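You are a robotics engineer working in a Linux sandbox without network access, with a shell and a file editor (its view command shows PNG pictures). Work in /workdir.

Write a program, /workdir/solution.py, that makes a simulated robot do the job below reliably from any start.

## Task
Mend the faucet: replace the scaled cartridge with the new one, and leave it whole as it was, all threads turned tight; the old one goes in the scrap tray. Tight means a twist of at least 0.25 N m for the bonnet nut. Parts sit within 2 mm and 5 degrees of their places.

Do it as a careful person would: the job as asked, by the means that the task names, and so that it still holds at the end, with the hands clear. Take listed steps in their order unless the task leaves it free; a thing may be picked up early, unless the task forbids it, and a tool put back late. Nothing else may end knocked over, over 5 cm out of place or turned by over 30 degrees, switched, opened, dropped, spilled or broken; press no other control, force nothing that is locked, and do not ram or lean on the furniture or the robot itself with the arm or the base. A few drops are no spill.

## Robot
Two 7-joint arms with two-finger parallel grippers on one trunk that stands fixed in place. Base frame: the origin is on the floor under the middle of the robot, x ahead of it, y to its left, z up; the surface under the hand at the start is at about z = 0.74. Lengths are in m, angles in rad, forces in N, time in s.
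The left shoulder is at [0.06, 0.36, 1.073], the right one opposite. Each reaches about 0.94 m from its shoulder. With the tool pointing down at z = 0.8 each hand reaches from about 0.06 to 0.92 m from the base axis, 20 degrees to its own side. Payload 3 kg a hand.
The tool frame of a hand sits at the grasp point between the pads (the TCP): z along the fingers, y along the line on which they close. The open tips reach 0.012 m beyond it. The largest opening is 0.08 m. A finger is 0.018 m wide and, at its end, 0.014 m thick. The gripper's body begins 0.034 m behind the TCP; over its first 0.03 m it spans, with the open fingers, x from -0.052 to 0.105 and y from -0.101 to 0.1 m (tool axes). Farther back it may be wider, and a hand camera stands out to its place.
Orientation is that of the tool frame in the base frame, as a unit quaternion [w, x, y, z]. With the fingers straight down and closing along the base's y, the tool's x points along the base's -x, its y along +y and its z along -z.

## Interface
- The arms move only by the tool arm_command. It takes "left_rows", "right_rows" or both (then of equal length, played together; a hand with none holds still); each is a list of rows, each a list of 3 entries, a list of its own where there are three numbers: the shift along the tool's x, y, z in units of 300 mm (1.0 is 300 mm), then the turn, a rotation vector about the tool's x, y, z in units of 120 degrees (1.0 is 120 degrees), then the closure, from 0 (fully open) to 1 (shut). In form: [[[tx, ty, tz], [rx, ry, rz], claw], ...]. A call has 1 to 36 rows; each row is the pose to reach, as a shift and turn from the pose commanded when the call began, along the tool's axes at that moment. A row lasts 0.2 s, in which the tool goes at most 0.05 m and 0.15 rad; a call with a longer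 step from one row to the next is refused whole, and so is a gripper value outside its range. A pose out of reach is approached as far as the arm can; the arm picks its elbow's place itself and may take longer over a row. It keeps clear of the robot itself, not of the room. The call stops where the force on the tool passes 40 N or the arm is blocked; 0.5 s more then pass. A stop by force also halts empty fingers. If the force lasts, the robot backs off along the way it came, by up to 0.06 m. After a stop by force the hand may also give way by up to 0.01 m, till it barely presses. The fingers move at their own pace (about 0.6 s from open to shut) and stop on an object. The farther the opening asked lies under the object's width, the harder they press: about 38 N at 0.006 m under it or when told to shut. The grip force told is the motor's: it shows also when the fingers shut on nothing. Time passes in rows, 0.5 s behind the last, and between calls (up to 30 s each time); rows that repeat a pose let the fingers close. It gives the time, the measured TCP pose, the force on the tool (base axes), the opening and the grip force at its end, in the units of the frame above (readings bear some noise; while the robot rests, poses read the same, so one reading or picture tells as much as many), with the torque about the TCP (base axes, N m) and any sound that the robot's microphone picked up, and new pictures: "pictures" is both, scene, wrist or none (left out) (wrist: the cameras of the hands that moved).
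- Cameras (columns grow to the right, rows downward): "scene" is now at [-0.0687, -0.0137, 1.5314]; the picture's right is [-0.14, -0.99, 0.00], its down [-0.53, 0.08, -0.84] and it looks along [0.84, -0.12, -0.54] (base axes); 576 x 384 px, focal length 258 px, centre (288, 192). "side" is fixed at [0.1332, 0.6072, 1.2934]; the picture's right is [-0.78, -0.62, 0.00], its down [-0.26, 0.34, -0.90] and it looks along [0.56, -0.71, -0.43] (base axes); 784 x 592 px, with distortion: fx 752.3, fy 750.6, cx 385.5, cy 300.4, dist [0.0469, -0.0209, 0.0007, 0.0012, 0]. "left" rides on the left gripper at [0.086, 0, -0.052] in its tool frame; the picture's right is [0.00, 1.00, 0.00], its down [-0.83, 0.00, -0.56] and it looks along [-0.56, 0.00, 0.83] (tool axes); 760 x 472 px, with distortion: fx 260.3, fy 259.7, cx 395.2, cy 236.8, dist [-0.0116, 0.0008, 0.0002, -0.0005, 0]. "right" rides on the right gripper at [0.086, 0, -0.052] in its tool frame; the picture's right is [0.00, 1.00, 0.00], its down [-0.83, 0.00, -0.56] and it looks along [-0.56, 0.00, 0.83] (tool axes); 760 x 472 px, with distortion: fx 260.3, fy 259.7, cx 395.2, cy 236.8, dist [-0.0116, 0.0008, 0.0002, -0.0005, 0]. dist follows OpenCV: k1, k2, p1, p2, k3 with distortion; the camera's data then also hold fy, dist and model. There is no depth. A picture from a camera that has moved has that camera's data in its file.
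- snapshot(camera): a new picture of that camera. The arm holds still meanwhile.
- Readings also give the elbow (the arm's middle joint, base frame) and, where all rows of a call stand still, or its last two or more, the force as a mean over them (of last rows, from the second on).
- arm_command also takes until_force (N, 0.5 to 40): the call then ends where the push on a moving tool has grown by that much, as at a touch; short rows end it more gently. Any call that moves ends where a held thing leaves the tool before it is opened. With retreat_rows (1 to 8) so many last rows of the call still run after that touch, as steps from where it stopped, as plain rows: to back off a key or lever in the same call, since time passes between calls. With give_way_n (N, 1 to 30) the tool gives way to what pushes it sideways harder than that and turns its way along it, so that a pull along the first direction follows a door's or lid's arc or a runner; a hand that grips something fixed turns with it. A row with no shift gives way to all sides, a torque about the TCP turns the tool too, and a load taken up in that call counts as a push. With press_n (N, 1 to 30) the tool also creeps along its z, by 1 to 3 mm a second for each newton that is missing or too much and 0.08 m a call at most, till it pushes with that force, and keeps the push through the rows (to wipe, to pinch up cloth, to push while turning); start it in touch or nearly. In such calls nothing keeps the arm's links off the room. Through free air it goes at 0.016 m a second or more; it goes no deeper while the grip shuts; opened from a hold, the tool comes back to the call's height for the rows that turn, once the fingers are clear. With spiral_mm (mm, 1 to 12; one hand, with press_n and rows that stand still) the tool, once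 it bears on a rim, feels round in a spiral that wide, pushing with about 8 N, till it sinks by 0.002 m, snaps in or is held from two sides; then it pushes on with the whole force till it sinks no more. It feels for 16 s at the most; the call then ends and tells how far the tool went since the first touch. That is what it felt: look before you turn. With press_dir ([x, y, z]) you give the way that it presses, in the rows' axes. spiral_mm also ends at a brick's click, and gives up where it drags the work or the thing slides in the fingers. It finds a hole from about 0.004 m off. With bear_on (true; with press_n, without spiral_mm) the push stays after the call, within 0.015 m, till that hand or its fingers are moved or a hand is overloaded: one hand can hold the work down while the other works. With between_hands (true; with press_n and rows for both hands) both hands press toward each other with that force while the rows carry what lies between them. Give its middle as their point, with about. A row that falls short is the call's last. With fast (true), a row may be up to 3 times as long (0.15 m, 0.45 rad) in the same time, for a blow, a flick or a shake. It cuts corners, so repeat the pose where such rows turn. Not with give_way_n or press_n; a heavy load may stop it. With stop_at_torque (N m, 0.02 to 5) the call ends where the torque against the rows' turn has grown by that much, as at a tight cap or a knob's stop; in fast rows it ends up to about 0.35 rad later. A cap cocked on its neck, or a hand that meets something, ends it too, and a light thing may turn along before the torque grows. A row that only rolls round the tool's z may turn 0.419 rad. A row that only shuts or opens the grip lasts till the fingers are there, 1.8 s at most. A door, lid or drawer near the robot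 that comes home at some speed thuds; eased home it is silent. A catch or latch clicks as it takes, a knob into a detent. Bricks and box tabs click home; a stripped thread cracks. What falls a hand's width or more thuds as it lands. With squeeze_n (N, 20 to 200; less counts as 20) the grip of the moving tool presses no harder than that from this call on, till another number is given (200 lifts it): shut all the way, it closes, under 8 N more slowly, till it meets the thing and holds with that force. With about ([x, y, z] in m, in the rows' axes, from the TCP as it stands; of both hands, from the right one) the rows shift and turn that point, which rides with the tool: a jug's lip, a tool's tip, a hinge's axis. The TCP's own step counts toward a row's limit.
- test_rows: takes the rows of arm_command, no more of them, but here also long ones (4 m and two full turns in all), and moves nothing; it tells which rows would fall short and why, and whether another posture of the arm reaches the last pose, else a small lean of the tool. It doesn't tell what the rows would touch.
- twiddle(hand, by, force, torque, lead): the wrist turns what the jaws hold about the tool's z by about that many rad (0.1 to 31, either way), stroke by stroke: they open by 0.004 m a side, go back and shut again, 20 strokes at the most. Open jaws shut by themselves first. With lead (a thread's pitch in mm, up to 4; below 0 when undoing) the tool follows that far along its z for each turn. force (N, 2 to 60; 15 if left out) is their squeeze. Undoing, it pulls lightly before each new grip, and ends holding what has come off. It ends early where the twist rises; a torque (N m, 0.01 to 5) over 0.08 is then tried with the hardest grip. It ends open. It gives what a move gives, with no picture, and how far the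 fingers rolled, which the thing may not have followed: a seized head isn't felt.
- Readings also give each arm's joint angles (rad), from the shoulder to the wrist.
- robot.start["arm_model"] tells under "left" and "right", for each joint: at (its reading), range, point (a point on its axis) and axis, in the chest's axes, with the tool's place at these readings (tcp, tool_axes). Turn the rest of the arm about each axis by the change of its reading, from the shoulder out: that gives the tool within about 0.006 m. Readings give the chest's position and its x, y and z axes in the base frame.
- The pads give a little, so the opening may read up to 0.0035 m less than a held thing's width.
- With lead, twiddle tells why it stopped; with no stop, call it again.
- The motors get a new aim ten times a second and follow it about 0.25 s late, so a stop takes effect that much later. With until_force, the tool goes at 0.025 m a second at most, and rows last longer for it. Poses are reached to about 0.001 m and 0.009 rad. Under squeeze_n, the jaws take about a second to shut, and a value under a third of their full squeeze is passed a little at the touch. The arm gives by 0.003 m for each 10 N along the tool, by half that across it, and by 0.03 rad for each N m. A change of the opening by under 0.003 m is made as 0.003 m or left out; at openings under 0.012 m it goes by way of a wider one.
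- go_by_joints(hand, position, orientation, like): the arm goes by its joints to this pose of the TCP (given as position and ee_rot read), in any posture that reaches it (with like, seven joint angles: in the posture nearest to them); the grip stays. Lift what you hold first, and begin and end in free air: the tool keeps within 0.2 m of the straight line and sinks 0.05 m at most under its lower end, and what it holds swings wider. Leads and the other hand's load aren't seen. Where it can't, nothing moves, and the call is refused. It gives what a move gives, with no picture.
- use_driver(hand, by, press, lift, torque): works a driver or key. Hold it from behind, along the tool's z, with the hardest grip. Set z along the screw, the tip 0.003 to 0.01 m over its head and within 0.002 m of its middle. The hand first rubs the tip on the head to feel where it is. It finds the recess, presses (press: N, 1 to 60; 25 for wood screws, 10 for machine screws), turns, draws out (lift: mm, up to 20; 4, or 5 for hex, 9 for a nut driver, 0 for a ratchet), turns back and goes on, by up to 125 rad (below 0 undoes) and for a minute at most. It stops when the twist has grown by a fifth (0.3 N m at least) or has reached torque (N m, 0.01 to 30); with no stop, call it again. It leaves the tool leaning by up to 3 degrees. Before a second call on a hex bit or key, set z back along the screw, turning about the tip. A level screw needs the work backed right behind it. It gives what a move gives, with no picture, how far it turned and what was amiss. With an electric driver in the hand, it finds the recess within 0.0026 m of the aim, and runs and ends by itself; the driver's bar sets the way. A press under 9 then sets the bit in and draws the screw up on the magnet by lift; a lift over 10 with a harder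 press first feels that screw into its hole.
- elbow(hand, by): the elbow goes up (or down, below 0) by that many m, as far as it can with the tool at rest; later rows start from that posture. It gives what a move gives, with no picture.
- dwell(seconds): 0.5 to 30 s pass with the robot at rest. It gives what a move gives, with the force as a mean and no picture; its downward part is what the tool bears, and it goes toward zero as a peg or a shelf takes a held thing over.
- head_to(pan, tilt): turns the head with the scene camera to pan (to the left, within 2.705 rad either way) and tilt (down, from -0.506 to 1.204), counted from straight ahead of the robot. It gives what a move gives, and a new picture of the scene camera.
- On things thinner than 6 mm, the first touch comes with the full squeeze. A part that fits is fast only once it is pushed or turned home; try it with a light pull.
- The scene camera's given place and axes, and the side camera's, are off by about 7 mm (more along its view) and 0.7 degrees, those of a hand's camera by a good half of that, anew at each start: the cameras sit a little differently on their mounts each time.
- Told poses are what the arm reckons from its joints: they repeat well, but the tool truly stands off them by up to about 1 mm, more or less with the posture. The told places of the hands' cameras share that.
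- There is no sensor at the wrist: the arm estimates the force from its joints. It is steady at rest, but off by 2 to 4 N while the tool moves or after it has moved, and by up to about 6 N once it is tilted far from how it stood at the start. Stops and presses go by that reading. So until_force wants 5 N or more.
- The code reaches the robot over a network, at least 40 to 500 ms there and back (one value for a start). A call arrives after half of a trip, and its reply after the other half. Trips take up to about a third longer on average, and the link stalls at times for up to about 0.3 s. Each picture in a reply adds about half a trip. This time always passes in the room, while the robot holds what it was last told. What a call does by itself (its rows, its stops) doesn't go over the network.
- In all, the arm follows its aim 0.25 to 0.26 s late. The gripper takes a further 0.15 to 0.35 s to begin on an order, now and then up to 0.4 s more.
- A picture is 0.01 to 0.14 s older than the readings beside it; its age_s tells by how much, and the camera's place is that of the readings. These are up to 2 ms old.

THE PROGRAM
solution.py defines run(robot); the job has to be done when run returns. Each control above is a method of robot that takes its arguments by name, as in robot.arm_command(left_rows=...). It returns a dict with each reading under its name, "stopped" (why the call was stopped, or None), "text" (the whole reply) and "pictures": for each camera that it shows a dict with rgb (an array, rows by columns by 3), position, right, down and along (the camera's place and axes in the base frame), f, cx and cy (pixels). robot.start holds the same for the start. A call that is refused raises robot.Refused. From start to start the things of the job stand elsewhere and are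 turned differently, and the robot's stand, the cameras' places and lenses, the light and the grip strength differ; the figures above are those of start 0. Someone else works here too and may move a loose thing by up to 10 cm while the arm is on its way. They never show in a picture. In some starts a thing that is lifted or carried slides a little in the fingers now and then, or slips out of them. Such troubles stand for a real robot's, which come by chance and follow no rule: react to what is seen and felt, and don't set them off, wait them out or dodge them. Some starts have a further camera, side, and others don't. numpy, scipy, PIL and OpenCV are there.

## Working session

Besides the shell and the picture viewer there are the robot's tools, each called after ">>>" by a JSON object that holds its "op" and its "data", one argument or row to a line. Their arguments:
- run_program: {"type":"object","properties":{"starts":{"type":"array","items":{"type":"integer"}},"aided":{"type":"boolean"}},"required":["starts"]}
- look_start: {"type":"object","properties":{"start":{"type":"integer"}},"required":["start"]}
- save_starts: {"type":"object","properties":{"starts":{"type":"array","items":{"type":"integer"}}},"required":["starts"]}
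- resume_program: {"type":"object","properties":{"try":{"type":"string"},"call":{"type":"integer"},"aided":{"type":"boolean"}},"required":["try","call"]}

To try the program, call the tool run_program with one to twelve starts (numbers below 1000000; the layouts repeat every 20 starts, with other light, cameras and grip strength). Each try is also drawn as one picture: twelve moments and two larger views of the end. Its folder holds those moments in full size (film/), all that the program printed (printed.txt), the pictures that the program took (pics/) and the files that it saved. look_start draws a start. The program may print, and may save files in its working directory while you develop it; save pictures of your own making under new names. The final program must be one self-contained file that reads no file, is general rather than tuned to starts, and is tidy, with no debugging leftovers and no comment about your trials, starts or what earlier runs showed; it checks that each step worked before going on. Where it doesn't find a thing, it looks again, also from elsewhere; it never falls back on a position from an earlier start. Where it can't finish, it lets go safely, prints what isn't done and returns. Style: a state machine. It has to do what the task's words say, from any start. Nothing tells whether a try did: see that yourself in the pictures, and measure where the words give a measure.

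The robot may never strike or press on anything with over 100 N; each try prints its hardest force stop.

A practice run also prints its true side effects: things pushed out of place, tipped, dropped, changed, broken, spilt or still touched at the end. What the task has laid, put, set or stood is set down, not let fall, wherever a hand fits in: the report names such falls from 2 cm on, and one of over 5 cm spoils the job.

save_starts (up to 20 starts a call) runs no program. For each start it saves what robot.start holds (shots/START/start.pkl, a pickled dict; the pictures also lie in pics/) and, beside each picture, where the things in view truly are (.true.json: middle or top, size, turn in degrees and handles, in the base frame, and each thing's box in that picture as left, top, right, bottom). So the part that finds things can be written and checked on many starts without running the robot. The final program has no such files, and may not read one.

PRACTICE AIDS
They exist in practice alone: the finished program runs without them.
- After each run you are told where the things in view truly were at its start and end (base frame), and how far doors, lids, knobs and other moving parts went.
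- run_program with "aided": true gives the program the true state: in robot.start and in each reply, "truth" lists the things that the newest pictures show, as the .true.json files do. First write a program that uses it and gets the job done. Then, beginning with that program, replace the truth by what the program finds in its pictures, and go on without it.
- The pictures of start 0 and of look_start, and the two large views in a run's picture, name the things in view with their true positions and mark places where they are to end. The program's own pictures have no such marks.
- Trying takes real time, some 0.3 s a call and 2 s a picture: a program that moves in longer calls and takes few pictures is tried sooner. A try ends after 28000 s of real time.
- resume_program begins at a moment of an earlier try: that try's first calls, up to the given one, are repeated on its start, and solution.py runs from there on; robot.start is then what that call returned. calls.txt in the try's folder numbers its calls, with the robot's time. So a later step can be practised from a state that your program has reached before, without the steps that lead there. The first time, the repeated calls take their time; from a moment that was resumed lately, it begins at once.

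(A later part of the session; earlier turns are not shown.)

```bash
cd /workdir && cat src/d_scene.py
```

```text
# ---------------------------------------------------------------------------------------------
# What is known of the bench
# ---------------------------------------------------------------------------------------------

TABLE_GUESS = 0.74
SURE = 0.45           # an outline that matches at least this well is taken to be the thing
SOCKET = upright(0.085 * UP, math.pi / 2)
STEM_TOP = 0.150
TRAY_FLOOR = 0.004


def on_bench(point):
    return 0.25 < point[0] < 1.0 and abs(point[1]) < 0.62


def lean_of(grasp):
    """The angle, about the closing line, between the axis of a held part and the hand's."""
    return math.atan2(grasp.R[0, 2], -grasp.R[2, 2])


class Part:
    """A part of the faucet.

    seat is its pose in the faucet's frame, and entry how far above that it first meets the faucet.
    top and waist are the (height, width) in mm at which it is gripped when it stands and when it
    does not; sides is from how many sides it can be gripped standing.
    """

    def __init__(self, name, model, colour, seat, entry, top, waist, sides):
        self.name, self.model, self.colour, self.seat, self.entry = name, model, colour, seat, entry
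        self.top, self.waist, self.sides = np.multiply(top, MM), np.multiply(waist, MM), sides
        self.is_cartridge, self.is_round = sides == 4, sides > 4
        self.seated, self.pose = True, None

    @property
    def stands(self):
        return self.pose.tilt < 0.3

    @property
    def hold(self):
        return self.top if self.stands else self.waist

    @property
    def width(self):
        return self.hold[1]

    def middle(self, pose):
        return pose.to_world(self.model.middle)

    def lowest(self, pose):
        return pose.to_world(self.model.skin)[:, 2].min()

    def footing(self, pose):
        """The point under the part's middle at the height of its lowest point."""
        return np.array([*self.middle(pose)[:2], self.lowest(pose)])

    def rests(self):
        """The ways in which the part may stand or lie on a level top, with its middle over the origin."""
        tilts = (0, math.pi / 2, 1.15) if self.is_cartridge else (0, math.pi / 2, math.pi) if self.is_round else (0,)
        poses = [Pose(R=turn(yaw * UP) @ turn(tilt * Y)) for tilt in tilts
                 for yaw in round_about(1 if self.is_round and tilt != math.pi / 2 else 24)]
        return [pose.shifted(-self.footing(pose)) for pose in poses]

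    def grips(self, table):
        """Tool poses that hold the part where it is, with the closing line level."""
        shares = (1, 0.65, 0.25) if self.is_cartridge and not self.stands else (1,)
        points = self.pose.to_world(np.outer(shares, self.hold[0] * UP))
        points[:, 2] = np.maximum(points[:, 2], table + (0.013 if self.stands else 0.018))
        if self.stands or self.pose.tilt > 2.8:
            yaws = self.pose.yaw + round_about(self.sides)
        else:
            yaws = bearing(self.pose.R[:, 2]) + round_about(2)
        return [hand_pose(point, yaw, pitch).raised(0.012 * math.cos(pitch) + 0.009 * abs(math.sin(pitch)) - 0.012)
                for point in points for yaw in yaws for pitch in np.arange(-6, 5) * 0.15]

    def squared(self, grasp):
        """A pose in the tool frame, put right as shut fingers do it: centred and square to the closing line."""
        frame = hand_pose((0, 0, 0), 0, lean_of(grasp))
        roll = (frame.inverse() @ grasp).yaw
        if self.is_cartridge and np.linalg.norm(grasp.p) > 0.045:
            roll -= wrap(roll, math.pi / 2)
        axes = frame.rolled(roll).R
        return Pose(self.middle(grasp) * [1, 0, 1] - axes @ self.model.middle, axes)

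    def placings(self, grasp, spot, tilt):
        """Tool poses at which the held part rests on a spot with its axis at that tilt."""
        pitch = wrap(tilt - lean_of(grasp))
        tools = [hand_pose(spot, yaw, pitch) for yaw in round_about(12)] if -1.0 < pitch < 0.69 else []
        return [tool.shifted(spot - self.footing(tool @ grasp)) for tool in tools]


class Scene:
    """Where the faucet, its parts and the things around it are."""

    def __init__(self):
        self.old = Part("scaled cartridge", OLD, "brown", SOCKET, 0.022, (60, 9), (27, 35), 4)
        self.new = Part("new cartridge", NEW, "blue", SOCKET, 0.022, (60, 9), (27, 35), 4)
        self.nut = Part("bonnet nut", NUT, "brass", upright(0.096 * UP), 0.012, (24.5, 48), (19, 48), 24)
        self.dome = Part("trim dome", DOME, "shine", upright(0.092 * UP), 0.030, (28.5, 55), (22, 55), 24)
        self.handle = Part("handle", HANDLE, "shine", upright(0.135 * UP), 0.015, (14.5, 42), (14.5, 42), 2)
        self.parts = [self.old, self.new, self.nut, self.dome, self.handle]
        self.new.seated = False
        self.faucet = self.tray = self.board = self.leaflet = None

    @property
    def table(self):
        return TABLE_GUESS if self.faucet is None else self.faucet.p[2]

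    def seat(self, part):
        return self.faucet @ part.seat

    def assembly(self):
        """The faucet with the parts that now sit on it."""
        model = BODY
        for part in self.parts:
            if part.seated:
                model = model.plus(part.model, part.seat)
        return model

    def things(self, *but):
        """All that is known to stand on the table, as (model, pose)."""
        known = [(BODY, self.faucet), (SPOUT_END, self.faucet), (TRAY, self.tray), (BOARD, self.board),
                 (LEAFLET, self.leaflet)] + [(part.model, part.pose) for part in self.parts if part not in but]
        return [(model, pose) for model, pose in known if pose is not None]

    @contextlib.contextmanager
    def supposing(self, part, elsewhere):
        """The scene as it will be once a part is elsewhere, or picked up if that is None."""
        pose, part.pose = part.pose, elsewhere
        try:
            yield
        finally:
            part.pose = pose

    def occupied(self, points, margin, *but):
        return np.any([model.holds(pose.to_local(points), margin) for model, pose in self.things(*but)], axis=0)

    def is_free(self, points, margin):
        return points[:, 2].min() > self.table - 2 * MM and not self.occupied(points, margin).any()

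    def on_faucet(self, part):
        return np.linalg.norm(self.faucet.to_local(part.middle(part.pose))[:2]) < 0.03

    def in_tray(self, part):
        x, y, z = self.tray.to_local(part.middle(part.pose))
        return abs(x) < 0.05 and abs(y) < 0.07 and z < 0.045

    def free_spots(self, view):
        """Places of bare table that are well clear of all things, the handiest first."""
        handiest = self.faucet.p - 0.15 * X
        spots = handiest + lattice((140, 400, 0), (20, 20, 1))
        spots = spots[(spots[:, 0] > 0.43) & ~self.occupied(spots + 0.02 * UP, 0.085)]
        chosen, patch = [], lattice((45, 45, 0), (9, 9, 1))
        for spot in sorted(spots, key=lambda spot: np.linalg.norm(spot - handiest)):
            apart = all(np.linalg.norm(spot - other) > 0.05 for other in chosen)
            if apart and (view.share_of("table", spot + patch) or 0) > 0.7:
                chosen.append(spot)
        return chosen[:8]

    def set_faucet(self, pose):
        """A slight lean of the fitted model is the camera's; what counts is the axis at the top."""
        top = 0.125 * UP
        self.faucet = upright(pose.to_world(top) - top, pose.yaw)
        for part in self.parts:
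            if part.seated:
                part.pose = self.seat(part)

    def track_faucet(self, view):
        """Bring the faucet's pose up to date from a view; False if it isn't seen near its last place."""
        model = self.assembly()
        view = view.among((p.model, p.pose) for p in self.parts if not p.seated and p.pose is not None)
        is_close = np.linalg.norm(view.camera.pose.p - self.faucet.p) < 0.33
        freedom = dict(shift=(3, 3, 2 if is_close else 0.05), twist=(0.3, 0.3, 3))
        near = fit(model, self.faucet, [view], **freedom)
        guesses = [self.faucet.rolled(angle) for angle in np.arange(-4, 5) * 0.05]
        wide = seek(model, guesses, view, lattice((24, 24, 0), (1.5, 1.5, 1)), keep=2, **freedom)
        match, pose = max((view.match(model, near), near), wide, key=lambda entry: entry[0])
        if match >= SURE:
            self.set_faucet(pose)
        return match >= SURE

    def find_faucet(self, view):
        """Look for the faucet wherever something shines."""
        model, spots = self.assembly(), []
        for middle, _ in view.blobs("shine", self.table + 0.09, 1e-5, 4e-3):
            if on_bench(middle) and all(np.linalg.norm(middle - spot) > 0.04 for spot in spots):
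                spots.append(middle)
        column = Model(*BODY.solids[1:3], *[Placed(p.model.solids[0], p.seat) for p in self.parts if p.seated])
        shifts = lattice((60, 60, 0), (2, 2, 1))
        rough = []
        for spot in spots:
            guess = upright([spot[0], spot[1], self.table])
            scores = view.sweep(column, guess, shifts)
            rough.append((scores.max(), guess.p + shifts[scores.argmax()]))
        found = [seek(model, [upright(p, yaw) for yaw in round_about(48)], view, lattice((6, 6, 0), (2, 2, 1)),
                      keep=2, shift=(4, 4, 2), twist=(0.3, 0.3, 5))
                 for _, p in sorted(rough, key=lambda entry: -entry[0])[:4]]
        match, pose = max(found, key=lambda entry: entry[0], default=(0, None))
        if match >= SURE:
            self.set_faucet(pose)
        return match >= SURE

    def find_flat(self, view, model, colour, z):
        """The pose of the tray or the board, from its patch of colour."""
        size = model.high[:2] - model.low[:2]
        for _, rim in view.blobs(colour, self.table + z, 0.6 * size.prod(), 1.7 * size.prod(), gap=7):
            centre, sides, angle = cv2.minAreaRect(np.float32(rim[:, :2]))
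            if on_bench(centre) and (np.abs(np.sort(sides) - size) < 0.045).all():
                yaw = math.radians(angle + (90 if sides[0] > sides[1] else 0))
                guesses = [upright([*centre, self.table], yaw + a) for a in (-0.08, 0, 0.08)]
                match, pose = seek(model, guesses, view.among([(BODY, self.faucet)]), lattice((24, 24, 0), (2, 2, 1)),
                                   keep=2, shift=(6, 6, 0.3), twist=(0.1, 0.1, 4))
                return pose if match > 0.3 else guesses[1]
        return None

    def find_leaflet(self, view):
        """The leaflet leans back from the line where its white meets the table."""
        bright = cv2.morphologyEx(view.mask("white") & view.mask("shine"), cv2.MORPH_OPEN, np.ones((3, 3), np.uint8))
        x, y = np.meshgrid(np.arange(0.55, 1.15, 0.004), np.arange(-0.75, 0.55, 0.01))
        floor = np.stack([x, y, 0 * x + self.table], -1)
        pixels = view.camera.project(floor)
        seen = view.among(self.things()[:2]).shows(floor.reshape(-1, 3)).reshape(x.shape)
        white, green = (sample(np.float32(mask), pixels) * seen for mask in (bright, view.mask("table") & ~bright))
        edge = (green[:, :-6] + green[:, 1:-5] > 1.5) & (white[:, 4:-2] < 0.5) & (white[:, 5:-1] + white[:, 6:] > 1.2)
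        foot, best = floor[:, 4:-2][edge], ([], 0.0)
        for yaw in np.arange(-0.7, 0.7, 0.02):
            depth = foot @ heading(yaw)
            for line in np.abs(depth - depth[:, None]) < 0.004:
                if line.sum() > len(best[0]):
                    best = np.flatnonzero(line), yaw
        if len(best[0]) < 15:
            return None
        guess = upright(np.median(foot[best[0]], axis=0), best[1])
        return seek(LEAFLET, [guess], view, lattice((6, 150, 0), (3, 2, 1)) @ guess.R.T,
                    shift=(5, 10, 0.3), twist=(0.1, 0.1, 2))[1]

    def survey(self, view):
        """Note the things that only stand by, as far as the view shows them."""
        self.tray = self.find_flat(view, TRAY, "red", 0.025) or self.tray
        self.board = self.find_flat(view, BOARD, "wood", 0.012) or self.board
        self.leaflet = self.find_leaflet(view) or self.leaflet

    def shows_tray(self, view):
        """Whether the tray is still in its place: red within its rim and not around it."""
        view = view.among(self.things()[:2] + [(p.model, p.pose) for p in self.parts if p.pose is not None])
        grid = lattice((90, 110, 0), (5, 5, 1))
        beyond = (np.abs(grid[:, :2]) - TRAY.high[:2]).max(1)
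        within = view.share_of("red", self.tray.to_world(grid[beyond < -0.01] + 0.02 * UP))
        around = view.among([(TRAY, self.tray)]).share_of("red", self.tray.to_world(grid[beyond > 0.012]))
        return (within or 0) > 0.7 and (around or 0) < 0.15

    def rating(self, part, view, pose):
        """How well a part at a pose explains the view, by outline and colour."""
        return view.match(part.model, pose) * min(1.0, 0.3 + view.colour_match(part.model, pose))

    def best_roll(self, part, views, pose, count):
        """Turn a cartridge about its axis till its rib and square stem fit the views."""
        barrel, keys = Model(*part.model.solids[:2]), Model(*part.model.solids[2:])

        def evidence(rolled):
            total = 0.0
            for view in views:
                behind = view.among([(barrel, rolled)])
                total += (behind.support(keys, rolled) - 0.3).sum()
                total -= 20 * (behind.share_of("blue", rolled.to_world(keys.skins[1] * [1, 0.6, 1])) or 0.0)
            return total
        return max((pose.rolled(angle) for angle in round_about(count)), key=evidence)

    def refine(self, part, pose, views):
        """Fit a loose part near a pose to the views, of which the last is the closest: (rating, pose)."""
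        views = [view.among(self.things(part)) for view in views]
        freedom = dict(shift=(4, 4, 4), twist=(4, 4, 8))
        pose = seek(part.model, [pose], views[-1], lattice((15, 15, 9), (1, 1, 3)), **freedom)[1]
        pose = fit(part.model, pose, views, reach=4, **freedom)
        if part.is_cartridge:
            pose = fit(part.model, self.best_roll(part, views, pose, 36), views, reach=3, **freedom)
        rating = self.rating(part, views[-1], pose)
        return rating, upright(part.middle(pose) - part.model.middle, pose.yaw) if pose.tilt < 0.06 else pose

    def track(self, part, views):
        """Bring a part's pose up to date; False if the last view doesn't show it about there."""
        if part.seated:
            return self.track_faucet(views[-1])
        rating, pose = self.refine(part, part.pose, views)
        if rating >= SURE:
            part.pose = pose
        return rating >= SURE

    def track_held(self, part, view, tool, grasp):
        """How a part now sits in the fingers; None if it isn't seen there."""
        guess, axes = tool @ grasp, tool.R
        freedom = dict(shift=(2, 0.5, 3), twist=(0.5, 4, 5), axes=axes)
        near = fit(part.model, guess, [view], **freedom)
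        guesses = [guess.turned(angle * axes[:, 1], tool.p) for angle in np.arange(-5, 6) * 0.12]
        wide = seek(part.model, guesses, view, lattice((12, 0, 18), (1, 1, 1)) @ axes.T, **freedom)
        match, pose = max((view.match(part.model, near) + 0.02, near), wide, key=lambda entry: entry[0])
        if part.is_cartridge and not self.occupied(pose.to_world(part.model.skin), 0.004).any():
            pose = self.best_roll(part, [view], pose, 4)
        return part.squared(tool.inverse() @ pose) if match >= SURE else None

    def perched(self, part, view):
        """The likeliest pose that a part may have on top of the faucet."""
        seat, rise = self.seat(part), (STEM_TOP - part.seat.p[2]) / 2
        leans = [0 * X] + [0.25 * heading(angle) for angle in round_about(6)]
        guesses = [seat.rolled(roll).turned(lean, part.middle(seat)).raised(rise) for lean in leans
                   for roll in round_about(24 if part is self.handle else 1)]
        pose = seek(part.model, guesses, view, lattice((6, 6, rise / MM + 2), (2, 2, 2)),
                    shift=(4, 4, 4), twist=(5, 5, 10))[1]
        return [pose] if pose.p[2] > seat.p[2] - 0.006 else []

    def is_on_table(self, view, point):
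        """Whether what shows around a point, apart from the known things, is the table's top."""
        ring = np.array([[*(point + 0.065 * heading(angle))[:2], self.table] for angle in round_about(48)])
        share = view.share_of("table", ring)
        return share is None or share > 0.3

    def candidates(self, part, view, spots=None):
        """Poses that a lost part may have in the view, the likeliest first; spots are where to try."""
        view = view.among(self.things(part))
        if spots is None:
            spots = []
            for middle, _ in view.blobs(part.colour, self.table + 0.025, 2e-5, 8e-3):
                unexplained = on_bench(middle) and view.shows(middle[None] + 0.01 * UP)[0]
                if unexplained and all(np.linalg.norm(middle - spot) > 0.02 for spot in spots):
                    spots.append(middle)
            spots = [spot for spot in spots if self.is_on_table(view, spot)]
        poses, rests = self.perched(part, view), part.rests()
        for spot in spots:
            guesses = [rest.shifted([spot[0], spot[1], self.table + 0.008]) for rest in rests]
            pose = seek(part.model, guesses, view, lattice((24, 24, 0), (2, 2, 1)),
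                        keep=4, shift=(8, 8, 8), twist=(5, 5, 10))[1]
            skin = pose.to_world(part.model.skin)
            if view.shows(skin).mean() > 0.4 and self.occupied(skin, -2 * MM, part).mean() < 0.2:
                poses.append(pose)
        rated = sorted(((self.rating(part, view, pose), pose) for pose in poses), key=lambda entry: -entry[0])
        return [pose for rating, pose in rated if rating > 0.75 * SURE]
```

```bash
cd /workdir && cat src/e_arm.py src/g_states.py
```

```text
# ---------------------------------------------------------------------------------------------
# Arms
# ---------------------------------------------------------------------------------------------

OPENING = 0.08
WRIST_MIDDLE, WRIST_SWING = -0.785, 2.5      # the range of the last joint that is used
UPPER_ARM, FOREARM, FOREARM_KINK = 0.3266, 0.3928, 0.2116
WRIST_OFFSET, HAND_LENGTH, ARM_SPAN = 0.088, 0.207, 0.70

# The wrist's height and distance from the shoulder, the forearm's roll, the wrist's bend, and how
# far to the right of the middle of its range the last joint is turned.
Posture = collections.namedtuple("Posture", "height span roll bend winding")


class Trouble(Exception):
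    """A step did not work out."""


class Hand:
    """One arm with its gripper and camera."""

    def __init__(self, robot, name):
        self.robot, self.name = robot, name
        self.side = 1 if name == "left" else -1
        self.shoulder = np.array([0.06, 0.36 * self.side, 1.073])
        self.rest = hand_pose([0.46, 0.42 * self.side, 1.08])
        self.note(robot.start)
        self.usual_joints = self.joints
        self.aim, self.calm_calls, self.closure, self.heard = self.pose, 1, 0.0, ""
        self.mount, self.told_mounts = None, []
        self.held, self.grasp = None, None       # the part that it carries, and its pose in the tool frame

    def note(self, readings):
        w, x, y, z = readings[f"{self.name}_ee_rot"]
        self.pose = Pose(readings[f"{self.name}_position"], Rotation.from_quat([x, y, z, w]).as_matrix())
        self.width, self.twist = readings[f"{self.name}_width"], readings[f"{self.name}_wrist_torque"][2]
        self.joints = readings[f"{self.name}_joint angles"]

    @property
    def is_empty(self):
        return self.width < 0.004

    def picture(self):
        """A new picture.  The told place of the camera is steadier than the tool's, so it refines that."""
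        picture = self.robot.snapshot(camera=self.name)["pictures"][self.name]
        self.told_mounts.append(self.pose.inverse() @ told_pose(picture))
        self.pose = told_pose(picture) @ mean_pose(self.told_mounts).inverse()
        return picture

    def view(self, picture=None):
        picture = picture or self.picture()
        return View(picture, self.pose @ self.mount, [(gripper(round(self.width / MM)), self.pose)])

    def skin(self, width):
        """Points on the hand at that opening, in the tool frame."""
        return np.vstack([gripper(round(width / MM)).skin, CAMERA_BODY.skin])

    def posture(self, pose):
        """How the arm reaches a pose with its elbow straight up."""
        along, forearm = pose.R[:, 2], (pose.p - self.shoulder) * (X + Y)
        for _ in range(4):
            way = pose.p - HAND_LENGTH * along - WRIST_OFFSET * unit(forearm - forearm @ along * along) - self.shoulder
            span = math.hypot(*way)
            inner = math.acos(min(1, (span ** 2 + FOREARM ** 2 - UPPER_ARM ** 2) / (2 * span * FOREARM)))
            dip = min(1.5, inner + FOREARM_KINK - math.asin(way[2] / span))
            forearm = math.cos(dip) * heading(bearing(way)) - math.sin(dip) * UP
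        hinge = unit(np.cross(forearm, along))
        roll = math.acos(np.clip(hinge @ heading(bearing(way) + math.pi / 2), -1, 1))
        winding = wrap(math.atan2(hinge @ pose.R[:, 0], hinge @ pose.R[:, 1]) + self.side * WRIST_MIDDLE)
        return Posture(self.shoulder[2] + way[2], span, roll, math.acos(forearm @ along), winding)

    def winding(self, pose):
        return self.posture(pose).winding

    def effort(self, pose):
        """Upright poses with the wrist at ease and the arm not stretched cost least."""
        arm = self.posture(pose)
        return (4 * hand_tilt(pose) + 0.4 * abs(arm.winding - self.side * WRIST_MIDDLE) + 0.5 * arm.roll
                + 10 * max(0, arm.span + 0.02 - ARM_SPAN) + 5 * max(0, 0.35 - arm.bend))

    def reaches(self, pose):
        """Whether the arm gets to a pose without its wrist having to flip over."""
        arm = self.posture(pose)
        return (arm.span < ARM_SPAN and arm.height > TABLE_GUESS + 0.13 and arm.roll < 1.0 and arm.bend > 0.05
                and abs(arm.winding) < min(WRIST_SWING, 1.5 + 2.5 * arm.bend))

    def path(self, start, goal, step, angle_step):
        """Poses along a straight line; the hand turns the way that its last joint allows."""
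        spin = self.winding(start) - self.winding(goal)
        spin += wrap(hand_yaw(goal) - hand_yaw(start) - spin)
        lean = turn_vector(start.R.T @ turn(-spin * UP) @ goal.R)
        count = math.ceil(max(np.linalg.norm(goal.p - start.p) / step,
                              (abs(spin) + np.linalg.norm(lean)) / angle_step, 1))
        return [Pose(start.p + s * (goal.p - start.p), turn(s * spin * UP) @ start.R @ turn(s * lean))
                for s in np.arange(1, count + 1) / count]

    def rows(self, poses):
        steps = [self.aim.inverse() @ pose for pose in poses]
        return {f"{self.name}_rows": [[(s.p / 0.3).tolist(), (turn_vector(s.R) / math.radians(120)).tolist(),
                                       self.closure] for s in steps]}

    def play(self, poses, **options):
        """Run through poses; gives why the arm stopped early, or None."""
        while poses:
            count = 1
            while count < min(36, len(poses)) and self.aim.is_near(poses[count], 1.0, 2.0):
                count += 1
            reply = self.robot.arm_command(**self.rows(poses[:count]), **options)
            self.note(reply)
            self.heard += str(reply.get("heard") or "")
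            self.aim, poses = poses[count - 1], poses[count:]
            # The commanded pose isn't told: it is followed by reckoning and drawn toward the readings.
            calm = not reply["stopped"] and "press_n" not in options and self.aim.is_near(self.pose, 3 * MM, 0.03)
            self.calm_calls = self.calm_calls + 1 if calm else 0
            trust = 1 / np.clip(self.calm_calls, 1, 4)
            shift, twist = self.pose.p - self.aim.p, turn_vector(self.pose.R @ self.aim.R.T)
            self.aim = self.aim.turned(trust * twist).shifted(trust * shift)
            if "left the tool" in (reply["stopped"] or "") or (self.held and self.is_empty):
                raise Trouble(f"the {self.name} hand lost what it held")
            if reply["stopped"]:
                return reply["stopped"]
        return None

    def move(self, goal, step=0.035, **options):
        """Go to a pose through free air."""
        if self.aim.is_near(goal, 0.4 * MM, 0.005):
            return
        for _ in range(2):
            if self.play(self.path(self.aim, goal, step, 0.13), **options):
                raise Trouble(f"the {self.name} arm met something")
            if self.pose.is_near(goal, 0.005, 0.08):
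                return
        raise Trouble(f"the {self.name} arm fell short")

    def unwind(self):
        """If the elbow has swung far aside, go up and return to rest in the usual posture."""
        if abs(self.joints[4]) > self.posture(self.pose).roll + 0.7:
            self.play(self.path(self.aim, self.aim.raised(self.rest.p[2] - self.aim.p[2]), 0.035, 0.13))
            x, y, z, w = Rotation.from_matrix(self.rest.R).as_quat()
            self.note(self.robot.go_by_joints(hand=self.name, position=self.rest.p.tolist(),
                                              orientation=[w, x, y, z], like=self.usual_joints))
            self.aim, self.calm_calls = self.pose, 0

    def creep(self, goal):
        """Go to a pose close to things, ready to stop at a touch."""
        self.move(goal, 0.005, until_force=12)

    def touch(self, goal):
        """Go toward a pose till something is felt; False if nothing is."""
        return bool(self.play(self.path(self.aim, goal, 0.0025, 0.05), until_force=6))

    def press(self, force, rolls=(0,) * 10, **options):
        """Push straight down while the hand rolls through the given angles."""
        down = (-UP @ self.aim.R).tolist()
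        return self.play([self.aim.turned(-angle * UP) for angle in rolls], press_n=force, press_dir=down, **options)

    def roll(self, angle, step=0.4, **options):
        """Turn about the tool's own axis; gives why it stopped early, or None."""
        calls = math.ceil(abs(angle) / 1.7)
        for _ in range(calls):
            angles = np.linspace(0, angle / calls, 1 + math.ceil(abs(angle) / calls / step))[1:]
            stopped = self.play([self.aim.rolled(a) for a in angles], **options)
            if stopped:
                return stopped
        return None

    def grip(self, width):
        closure = float(np.clip(1 - width / OPENING, 0, 1))
        if closure != self.closure:
            self.closure, self.calm_calls = closure, 0
            self.play([self.aim] * 2)
            self.calm_calls = 0


# ---------------------------------------------------------------------------------------------
# The state machine
# ---------------------------------------------------------------------------------------------

class State(enum.Enum):
    SURVEY = "find the things"
    PULL_HANDLE = "pull the handle off"
    PULL_DOME = "pull the trim dome off"
    UNSCREW_NUT = "unscrew the bonnet nut"
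    SCRAP_OLD = "put the scaled cartridge in the scrap tray"
    SEAT_NEW = "put the new cartridge in"
    SCREW_NUT = "screw the bonnet nut tight"
    PRESS_DOME = "press the trim dome on"
    PRESS_HANDLE = "press the handle on"
    INSPECT = "check the work"
    RECOVER = "get the hands free"
    GIVE_UP = "let go"
    DONE = "done"


STEPS = list(State)[:list(State).index(State.RECOVER)]
TRIES = 5


class Repair(Mechanic):
    """Each step may be entered again after a mishap: it goes on from what is then seen."""

    def __init__(self, robot):
        super().__init__(robot)
        self.mishaps = (Trouble, robot.Refused)
        self.step, self.failures = State.SURVEY, dict.fromkeys(STEPS, 0)
        self.actions = {
            State.SURVEY: self.survey,
            State.PULL_HANDLE: lambda: self.take_off(self.scene.handle),
            State.PULL_DOME: lambda: self.take_off(self.scene.dome),
            State.UNSCREW_NUT: lambda: self.take_off(self.scene.nut),
            State.SCRAP_OLD: self.scrap_old,
            State.SEAT_NEW: self.seat_new,
            State.SCREW_NUT: self.screw_nut,
            State.PRESS_DOME: lambda: self.press_on(self.scene.dome),
            State.PRESS_HANDLE: lambda: self.press_on(self.scene.handle),
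            State.INSPECT: self.inspect,
            State.RECOVER: self.recover,
            State.GIVE_UP: self.give_up,
        }

    def run(self):
        state = State.SURVEY
        while state is not State.DONE:
            self.step = state if state in STEPS else self.step
            try:
                state = self.actions[state]() or STEPS[STEPS.index(state) + 1]
            except self.mishaps as mishap:
                print(f"Trying to {state.value}: {mishap}")
                self.failures[self.step] += 1
                state = State.RECOVER if self.failures[self.step] < TRIES else State.GIVE_UP

    def survey(self):
        for hand in (self.left, self.right):
            self.calibrate(hand)
        self.overview = self.find_faucet(self.right)
        self.locate(self.scene.new)

    def take_off(self, part):
        self.locate(part)
        if self.scene.on_faucet(part):
            table = self.onto_table(0)
            self.fetch(self.right, part, table)
            self.set_down(self.right, table)

    def scrap_old(self):
        old = self.scene.old
        self.locate(old)
        self.find_tray()
        if not self.scene.in_tray(old):
            self.fetch(self.left, old, self.into_tray())
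            if not self.scene.shows_tray(self.hover(self.left, self.into_tray(), 0.04)):
                self.find_tray()
                self.hover(self.left, self.into_tray(), 0.04)
            self.lower(self.left, self.into_tray())
        if not self.scene.in_tray(old):
            raise Trouble("the scaled cartridge is not in the tray")

    def seat_new(self):
        new = self.scene.new
        self.fetch(self.right, new, self.onto_faucet)
        self.offer(self.right, new, 0.004)
        self.confirm_seated(self.right, self.rest(self.right))

    def screw_nut(self):
        nut = self.scene.nut
        self.fetch(self.right, nut, self.onto_faucet)
        self.offer(self.right, nut, THREAD_TURNS * PITCH + 0.003)
        self.tighten(self.right, self.rest(self.right))
        self.confirm_seated(self.right, nut)

    def press_on(self, part):
        self.fetch(self.right, part, self.onto_faucet)
        self.offer(self.right, part, 0.004)
        self.press_home(self.right, self.rest(self.right))
        self.confirm_seated(self.right, part)

    def inspect(self):
        self.find_faucet(self.right)
        self.find_tray()
        if not self.scene.track(self.scene.old, [self.look(self.left)]):
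            self.scene.old.pose = None
        self.scrap_old()
        self.travel(self.left, self.left.rest)
        print("The faucet is mended.")
        return State.DONE

    def recover(self):
        """Put down whatever is still carried, open the hands, and go back to the step."""
        for hand in (self.right, self.left):
            part, hand.held = hand.held, None
            if part:
                hand.play([hand.aim] * 4)
            if part and not hand.is_empty:
                hand.held = part
                self.set_down(hand, self.onto_table(0, *LYING))
            elif hand.closure > 0:
                self.release(hand)
        return self.step

    def give_up(self):
        """Let go without dropping anything, and tell what is left."""
        for hand in (self.right, self.left):
            try:
                if hand.held:
                    hand.touch(hand.aim.raised(self.scene.table - hand.aim.p[2]))
                    hand.held = None
                if hand.closure > 0:
                    self.release(hand)
                self.route(hand, hand.rest)
            except self.mishaps as mishap:
                print(f"Trying to {State.GIVE_UP.value}: {mishap}")
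        print("Not done: " + "; ".join(step.value for step in STEPS[STEPS.index(self.step):]) + ".")
        return State.DONE


def run(robot):
    Repair(robot).run()
```

```bash
cd /workdir && cat src/f_skills.py
```

```text
# ---------------------------------------------------------------------------------------------
# Looking, fetching, placing and fastening
# ---------------------------------------------------------------------------------------------

PITCH, THREAD_TURNS = 0.0015, 4
LYING = (math.pi / 2, -math.pi / 2)
TIGHT = 0.4           # N m, with a margin over the twist that is asked for


class Mechanic:
    """The skills that the job is made of.  Each raises Trouble if it does not work out."""

    def __init__(self, robot):
        self.right, self.left = Hand(robot, "right"), Hand(robot, "left")
        self.scene = Scene()
        self.overview = None

    # Getting about

    def route(self, hand, goal):
        """Go up, across at the lowest height that is free, and down."""
        skin = hand.skin(hand.width)
        if hand.held:
            skin = np.vstack([skin, hand.grasp.to_world(hand.held.model.skin)])
        far = np.linalg.norm((goal.p - hand.aim.p)[:2]) > 0.03
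        for cruise in self.scene.table + np.arange(0.14 if far else 0.04, 0.42, 0.02):
            start, end = (pose.raised(max(0, cruise - pose.p[2])) for pose in (hand.aim, goal))
            if all(self.scene.is_free(pose.to_world(skin), 0.012) for pose in hand.path(start, end, 0.015, 0.1)):
                hand.move(start)
                hand.move(end)
                if end.p[2] > goal.p[2]:
                    hand.creep(goal)
                return
        raise Trouble(f"the {hand.name} hand has no free way")

    def travel(self, hand, goal):
        """Bring a hand to a pose, with the other one out of the way."""
        other = self.left if hand is self.right else self.right
        if not other.aim.is_near(other.rest, 0.02, 0.2):
            self.route(other, other.rest)
        if not hand.held:
            hand.unwind()
        self.route(hand, goal)

    def is_workable(self, hand, tool, width, margin):
        """Whether a hand at that opening can come down to a pose without touching anything."""
        poses = [tool.raised(height) for height in (0, 0.03, 0.06)]
        return (all(hand.reaches(pose) for pose in poses)
                and all(self.scene.is_free(pose.to_world(hand.skin(width)), margin) for pose in poses))

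    # Looking

    def calibrate(self, hand):
        """Find the camera's true mount from the open fingertips, twice alike."""
        hand.grip(OPENING)
        found = []
        for yaw in (0, -0.3, 0.3, -0.6, 0.6, 0):
            hand.move(hand.rest.rolled(yaw))
            match, mount = calibrate(hand.picture(), mean_pose(hand.told_mounts))
            alike = [other for other in found if other.is_near(mount, MM, 0.01)]
            if match > SURE and alike:
                hand.mount = mean_pose(alike + [mount])
                return
            found.append(mount)
        raise Trouble(f"the {hand.name} camera does not show its fingers")

    def lookouts(self, hands):
        """Views of the table from one high place after another."""
        for x, y, pitch in ((0.5, 0.15, 0), (0.68, 0.25, -0.4), (0.48, 0.36, -0.5), (0.62, 0.0, -0.3)):
            for hand in hands:
                self.travel(hand, hand_pose([x, y * hand.side, 1.07], 0, pitch))
                yield self.look(hand)

    def look(self, hand):
        """A view from where the hand is.  A part that it carries is checked and measured anew."""
        view = hand.view()
        if not hand.held:
            return view
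        grasp = self.scene.track_held(hand.held, view, hand.pose, hand.grasp)
        if grasp is None:
            raise Trouble(f"the {hand.held.name} is not seen in the fingers")
        hand.grasp = grasp
        return view.among([(hand.held.model, hand.pose @ grasp)])

    def find_faucet(self, hand):
        for view in self.lookouts([hand]):
            if (self.scene.faucet and self.scene.track_faucet(view)) or self.scene.find_faucet(view):
                self.scene.survey(view)
                return view
        raise Trouble("the faucet is not to be seen")

    def find_tray(self):
        for view in self.lookouts([self.left]):
            self.scene.survey(view)
            if self.scene.tray and self.scene.shows_tray(view):
                return
        raise Trouble("the scrap tray is not to be seen")

    def close_views(self, part, point):
        """Up to two views of a point from nearby and from different sides."""
        for hand in (self.right, self.left):
            facing, poses = bearing(point - hand.shoulder), []
            for swing, back, pitch in itertools.product((-0.6, 0.6, 0, -1.4, 1.4, 2.2), (0.01, 0.07), (0, 0.4)):
                yaw = facing - hand.side * swing
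                pose = hand_pose(point - back * heading(yaw) + 0.11 * UP, yaw, pitch)
                eye = (pose @ hand.mount).p
                hidden = any(m.hides(p.to_local(point[None]), p.to_local(eye))[0] for m, p in self.scene.things(part))
                apart = all(abs(wrap(yaw - hand_yaw(other))) > 0.5 for other in poses)
                if len(poses) < 2 and apart and not hidden and self.is_workable(hand, pose, OPENING, 0.015):
                    poses.append(pose)
            if poses:
                hand.grip(OPENING)
                return [self.travel(hand, pose) or self.look(hand) for pose in poses]
        return []

    def examine(self, part, guess):
        """Have a close look at what may be a part, and keep its pose if it is."""
        part.pose = guess
        views = self.close_views(part, part.middle(guess) + 0.005 * UP)
        part.pose = None
        guesses = [guess] + [pose for view in views for pose in self.scene.candidates(part, view, [part.middle(guess)])]
        fitted = [self.scene.refine(part, pose, views)[1] for pose in guesses] if views else []
        ratings = [min(self.scene.rating(part, view.among(self.scene.things()), pose) for view in views)
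                   for pose in fitted]
        if ratings and max(ratings) >= SURE:
            part.pose = fitted[np.argmax(ratings)]
        return part.pose is not None

    def locate(self, part):
        """Search for a loose part whose place isn't known."""
        if part.pose is not None:
            return
        for view in self.lookouts([self.right, self.left]):
            if self.scene.track_faucet(view) or self.scene.find_faucet(view):
                self.scene.survey(view)
            if any(self.examine(part, guess) for guess in self.scene.candidates(part, view)[:3]):
                return
        raise Trouble(f"the {part.name} is not to be found")

    # Where a part can go: each gives the tool poses for a part that is held in that way

    def onto_faucet(self, part, grasp):
        seats = [self.scene.seat(part).rolled(angle) for angle in round_about(24 if part is self.scene.nut else 1)]
        return [tool for tool in (seat @ grasp.inverse() for seat in seats) if hand_tilt(tool) < 0.35]

    def onto(self, spots, *tilts):
        return lambda part, grasp: [tool for tilt in tilts for spot in spots
                                    for tool in part.placings(grasp, spot, tilt)]

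    def onto_table(self, *tilts):
        return self.onto(self.scene.free_spots(self.overview), *tilts)

    def ready_to_stand(self, part):
        """Lying on the table in such a way that the part can then be stood up."""
        def is_ready(spot, way):
            lying = Pose(R=turn(math.pi / 2 * np.cross(UP, way)))
            with self.scene.supposing(part, lying.shifted(spot - part.footing(lying))):
                return self.plan(self.right, part, self.onto(spots, 0))
        spots = self.scene.free_spots(self.overview)
        ways = [heading(math.radians(angle)) for angle in (30, 60, 0, 90, -30)]
        ready = list(itertools.islice(((s, way) for s in spots for way in ways if is_ready(s, way)), 6))
        return lambda part, grasp: [tool for spot, way in ready for tool in self.onto([spot], *LYING)(part, grasp)
                                    if (tool @ grasp).R[:, 2] @ way > 0.99]

    def into_tray(self):
        spots = [self.scene.tray.to_world(np.array([0, y, TRAY_FLOOR])) for y in (0, -0.025, 0.025)]
        return self.onto(spots, 0, *LYING)

    def destination(self, hand, part, grasp, place, width):
        """The easiest tool pose at which a held part is at its place; None if there is none."""
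        tools = place(part, grasp)
        for tool in sorted(tools, key=lambda tool: hand.effort(tool) + 10 * np.linalg.norm(tool.p - tools[0].p)):
            if self.is_workable(hand, tool, width, 0.002):
                return tool
        return None

    def plan(self, hand, part, place):
        """The easiest grip from which a part can go to a place, and the opening for it; or None."""
        pose, (height, size), on_faucet = part.pose, part.hold, self.scene.on_faucet(part)

        def cost(tool):
            return (hand.effort(tool) + 0.3 * abs(wrap(hand_yaw(tool) - hand_yaw(hand.aim)))
                    + 20 * np.linalg.norm(pose.to_local(tool.p) - height * UP))

        def options(width, margin):
            for tool in tools:
                if self.is_workable(hand, tool, width, 0.002 if on_faucet else margin):
                    end = self.destination(hand, part, part.squared(tool.inverse() @ pose), place, width)
                    if end:
                        yield cost(tool) + 0.5 * hand.effort(end), tool

        threaded = on_faucet and part is self.scene.nut
        tools = [tool for tool in part.grips(self.scene.table) if not threaded or hand_tilt(tool) < 0.1]
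        tools.sort(key=cost)
        for margin, spare in ((0.008, 0.024), (0.002, 0.024), (0.001, 0.012)):
            opening = min(OPENING, size + spare)
            with self.scene.supposing(part, None):
                best = min(itertools.islice(options(opening, margin), 6), key=lambda option: option[0], default=None)
            if best:
                return best[1], opening
        return None

    # Fetching

    def close_on(self, hand, part, tool, views=()):
        """With the open fingers about a part at that tool pose: look, centre them and shut them."""
        height = part.hold[0] * UP
        before = part.pose.to_world(height)
        if self.scene.track(part, [*views, self.look(hand)]):
            hand.creep(tool.shifted(part.pose.to_world(height) - before))
        hand.grip(0)
        if not -0.005 < hand.width - part.width < (0.008 if part.is_cartridge else 0.003):
            raise Trouble(f"the fingers missed the {part.name}")

    def take(self, hand, part, place):
        """Pick a part up, or off the faucet, so that it can go to a place; False if no grip allows that."""
        views = []
        for _ in range(6):
            self.locate(part)
            planned = self.plan(hand, part, place)
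            if planned is None:
                return False
            tool, width = planned
            if views and hand.aim.is_near(tool.raised(0.05), 0.008, 0.15):
                break
            hand.grip(OPENING)
            self.travel(hand, tool.raised(0.05))
            views = views[-1:] + [self.look(hand)]
            if not self.scene.track(part, views):
                views = []
                if part.seated:
                    self.find_faucet(hand)
                else:
                    part.pose = None
        else:
            raise Trouble(f"the {part.name} does not stay in its place")
        hand.grip(width)
        hand.creep(tool.raised(0.035))
        hand.creep(tool)
        self.close_on(hand, part, tool, views)
        self.lift(hand, part)
        return True

    def lift(self, hand, part):
        """Draw the gripped part up till it is clear; if it sticks, it is let back down."""
        on_faucet, part.seated = self.scene.on_faucet(part), False
        hand.grasp = part.squared(hand.pose.inverse() @ part.pose)
        if on_faucet and part is self.scene.nut:
            self.unscrew(hand, part)
        start = hand.aim
        clear = self.scene.table + STEM_TOP + 0.015 - part.lowest(start @ hand.grasp) if on_faucet else 0.025
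        stuck = on_faucet and hand.play(hand.path(start, start.raised(0.012), 0.001, 0.1))
        if stuck or hand.play(hand.path(hand.aim, start.raised(max(clear, 0.025)), 0.005, 0.1), until_force=12):
            hand.touch(start)
            raise Trouble(f"the {part.name} does not come free")
        hand.held, part.pose = part, None
        self.look(hand)

    def fetch(self, hand, part, place):
        """Take a part; one that lies badly for that is first set somewhere handier, upright if possible."""
        for _ in range(4):
            if self.take(hand, part, place):
                return
            if not (self.shift(part, self.onto_table(0)) or self.shift(part, self.ready_to_stand(part))):
                break
        raise Trouble(f"there is no way to take the {part.name}")

    def shift(self, part, place):
        """Move a part to a place with either hand; False if neither can."""
        for hand in (self.right, self.left):
            if self.take(hand, part, place):
                self.set_down(hand, place)
                return True
        return False

    # Placing

    def spare_width(self, hand):
        return min(OPENING, hand.width + 0.024)

    def hover(self, hand, place, height):
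        """Hold the carried part that far over its place; gives the view from there."""
        tool = self.destination(hand, hand.held, hand.grasp, place, self.spare_width(hand))
        if tool is None:
            raise Trouble(f"the {hand.held.name} can't be brought to its place")
        self.travel(hand, tool.raised(height))
        return self.look(hand)

    def nearest(self, hand, place):
        """Of the tool poses that put the carried part at a place, the one that the hand is over."""
        def distance(tool):
            return np.linalg.norm(tool.p - hand.aim.p) + 0.1 * np.linalg.norm(tool.R - hand.aim.R)
        tool = min(place(hand.held, hand.grasp), key=distance, default=None)
        if tool is None:
            raise Trouble(f"the {hand.held.name} has turned in the fingers")
        return tool

    def rest(self, hand):
        """Note that the carried part now rests where it is."""
        part, hand.held = hand.held, None
        part.pose = hand.pose @ hand.grasp
        return part

    def release(self, hand):
        """Open the fingers and go up."""
        hand.grip(self.spare_width(hand))
        hand.move(hand.aim.raised(0.05), 0.015)
        hand.grip(OPENING)

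    def set_down(self, hand, place):
        self.hover(hand, place, 0.025)
        self.lower(hand, place)

    def lower(self, hand, place):
        """Lower the carried part till it rests on what is under it, let go, and see that it stays."""
        tool = self.nearest(hand, place)
        hand.creep(tool.raised(0.02))
        hand.touch(tool.raised(-0.012))
        self.look(hand)
        if abs(hand.pose.p[2] - self.nearest(hand, place).p[2]) > 0.007:
            hand.move(hand.aim.raised(0.04))
            raise Trouble(f"something is in the way of the {hand.held.name}")
        part = self.rest(hand)
        self.release(hand)
        if not self.scene.track(part, [self.look(hand)]):
            part.pose = None
            self.locate(part)

    def gap(self, hand):
        """How far above its seat the carried part is seen to be."""
        self.scene.track_faucet(self.look(hand))
        return (hand.pose @ hand.grasp).p[2] - self.scene.seat(hand.held).p[2]

    def offer(self, hand, part, rest):
        """Bring the carried part onto the faucet till it is at most that far above its seat."""
        top = part.entry if part.is_cartridge else STEM_TOP - part.seat.p[2]
        if not self.scene.track_faucet(self.hover(hand, self.onto_faucet, top + 0.02)):
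            self.find_faucet(hand)
            if not self.scene.track_faucet(self.hover(hand, self.onto_faucet, top + 0.02)):
                raise Trouble("the faucet is not where it was")
        hand.move(self.nearest(hand, self.onto_faucet).raised(top + 0.012))
        hand.heard = ""
        if not hand.touch(self.nearest(hand, self.onto_faucet).raised(part.entry + 0.007)):
            self.gap(hand)
            hand.move(self.nearest(hand, self.onto_faucet).raised(part.entry + 0.005))
            hand.touch(self.nearest(hand, self.onto_faucet).raised(-0.008))
        for _ in range(2):
            gap = self.gap(hand)
            if gap > rest:
                hand.press(10, spiral_mm=3)
                gap = self.gap(hand)
            if gap > rest and not part.is_round:
                hand.press(8, 0.14 * np.sin(round_about(32)))
                gap = self.gap(hand)
            if gap < rest:
                return
        hand.move(hand.aim.raised(top + 0.02 - gap), 0.005)
        raise Trouble(f"the {part.name} does not go onto the faucet")

    # Fastening

    def regrip(self, hand, nut, winding):
        """Let go of the nut, turn the wrist back and take hold again."""
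        hand.grip(nut.width + 0.018)
        hand.roll(winding - hand.winding(hand.aim))
        tool = hand_pose(nut.pose.to_world(nut.top[0] * UP), hand_yaw(hand.aim))
        hand.move(tool)
        self.close_on(hand, nut, tool)

    def unscrew(self, hand, nut):
        """Turn the gripped nut to the left under a light pull, till it rises off its thread."""
        for stroke in range(2 * THREAD_TURNS + 2):
            if stroke:
                self.regrip(hand, nut, WRIST_SWING)
            hand.grasp, level = nut.squared(hand.pose.inverse() @ nut.pose), hand.pose.p[2]
            angle = (hand.winding(hand.aim) + WRIST_SWING) / 3
            for _ in range(3):
                if hand.roll(-angle, 0.145, press_n=5, press_dir=[0, 0, -1]):
                    raise Trouble("the hand is stopped while it undoes the bonnet nut")
                if hand.pose.p[2] - level > 0.008:
                    return
        raise Trouble("the bonnet nut does not come off")

    def tighten(self, hand, nut):
        """Turn the nut to the right till it resists, and is then felt to bear the twist."""
        turned = 0.0
        for _ in range(3 * THREAD_TURNS):
            self.regrip(hand, nut, -WRIST_SWING)
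            start = hand.winding(hand.pose)
            stopped = hand.roll(2 * WRIST_SWING - 0.4, 0.145, press_n=4, stop_at_torque=TIGHT)
            turned += hand.winding(hand.pose) - start
            if (stopped or turned > 2 * math.pi * THREAD_TURNS) and self.wrench(hand, nut) >= TIGHT:
                return
        raise Trouble("the bonnet nut does not get tight")

    def wrench(self, hand, nut):
        """Turn on in small steps, as hard as the fingers can, and let go; gives the twist that the nut bore."""
        twists = []
        for _ in range(7):
            hand.play([hand.aim.rolled(0.055)] * 3)
            twists.append(hand.twist)
        hand.grip(nut.width + 0.018)
        return max(twists) - hand.twist

    def press_home(self, hand, part):
        """Push a part that rests on its seat till it snaps in."""
        for force in (20, 30, 30):
            if "snap" not in hand.heard:
                hand.press(force)
        if "snap" not in hand.heard:
            raise Trouble(f"the {part.name} does not snap home")

    def confirm_seated(self, hand, part):
        """Let go of a fitted part and see that it sits in its place."""
        self.release(hand)
        view = self.look(hand)
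        self.scene.track_faucet(view)
        if not self.scene.track(part, [view]):
            part.pose = None
        if part.pose is None or np.linalg.norm(part.pose.p - self.scene.seat(part).p) > 0.003:
            raise Trouble(f"the {part.name} does not sit in its place")
        part.seated, part.pose = True, self.scene.seat(part)
```

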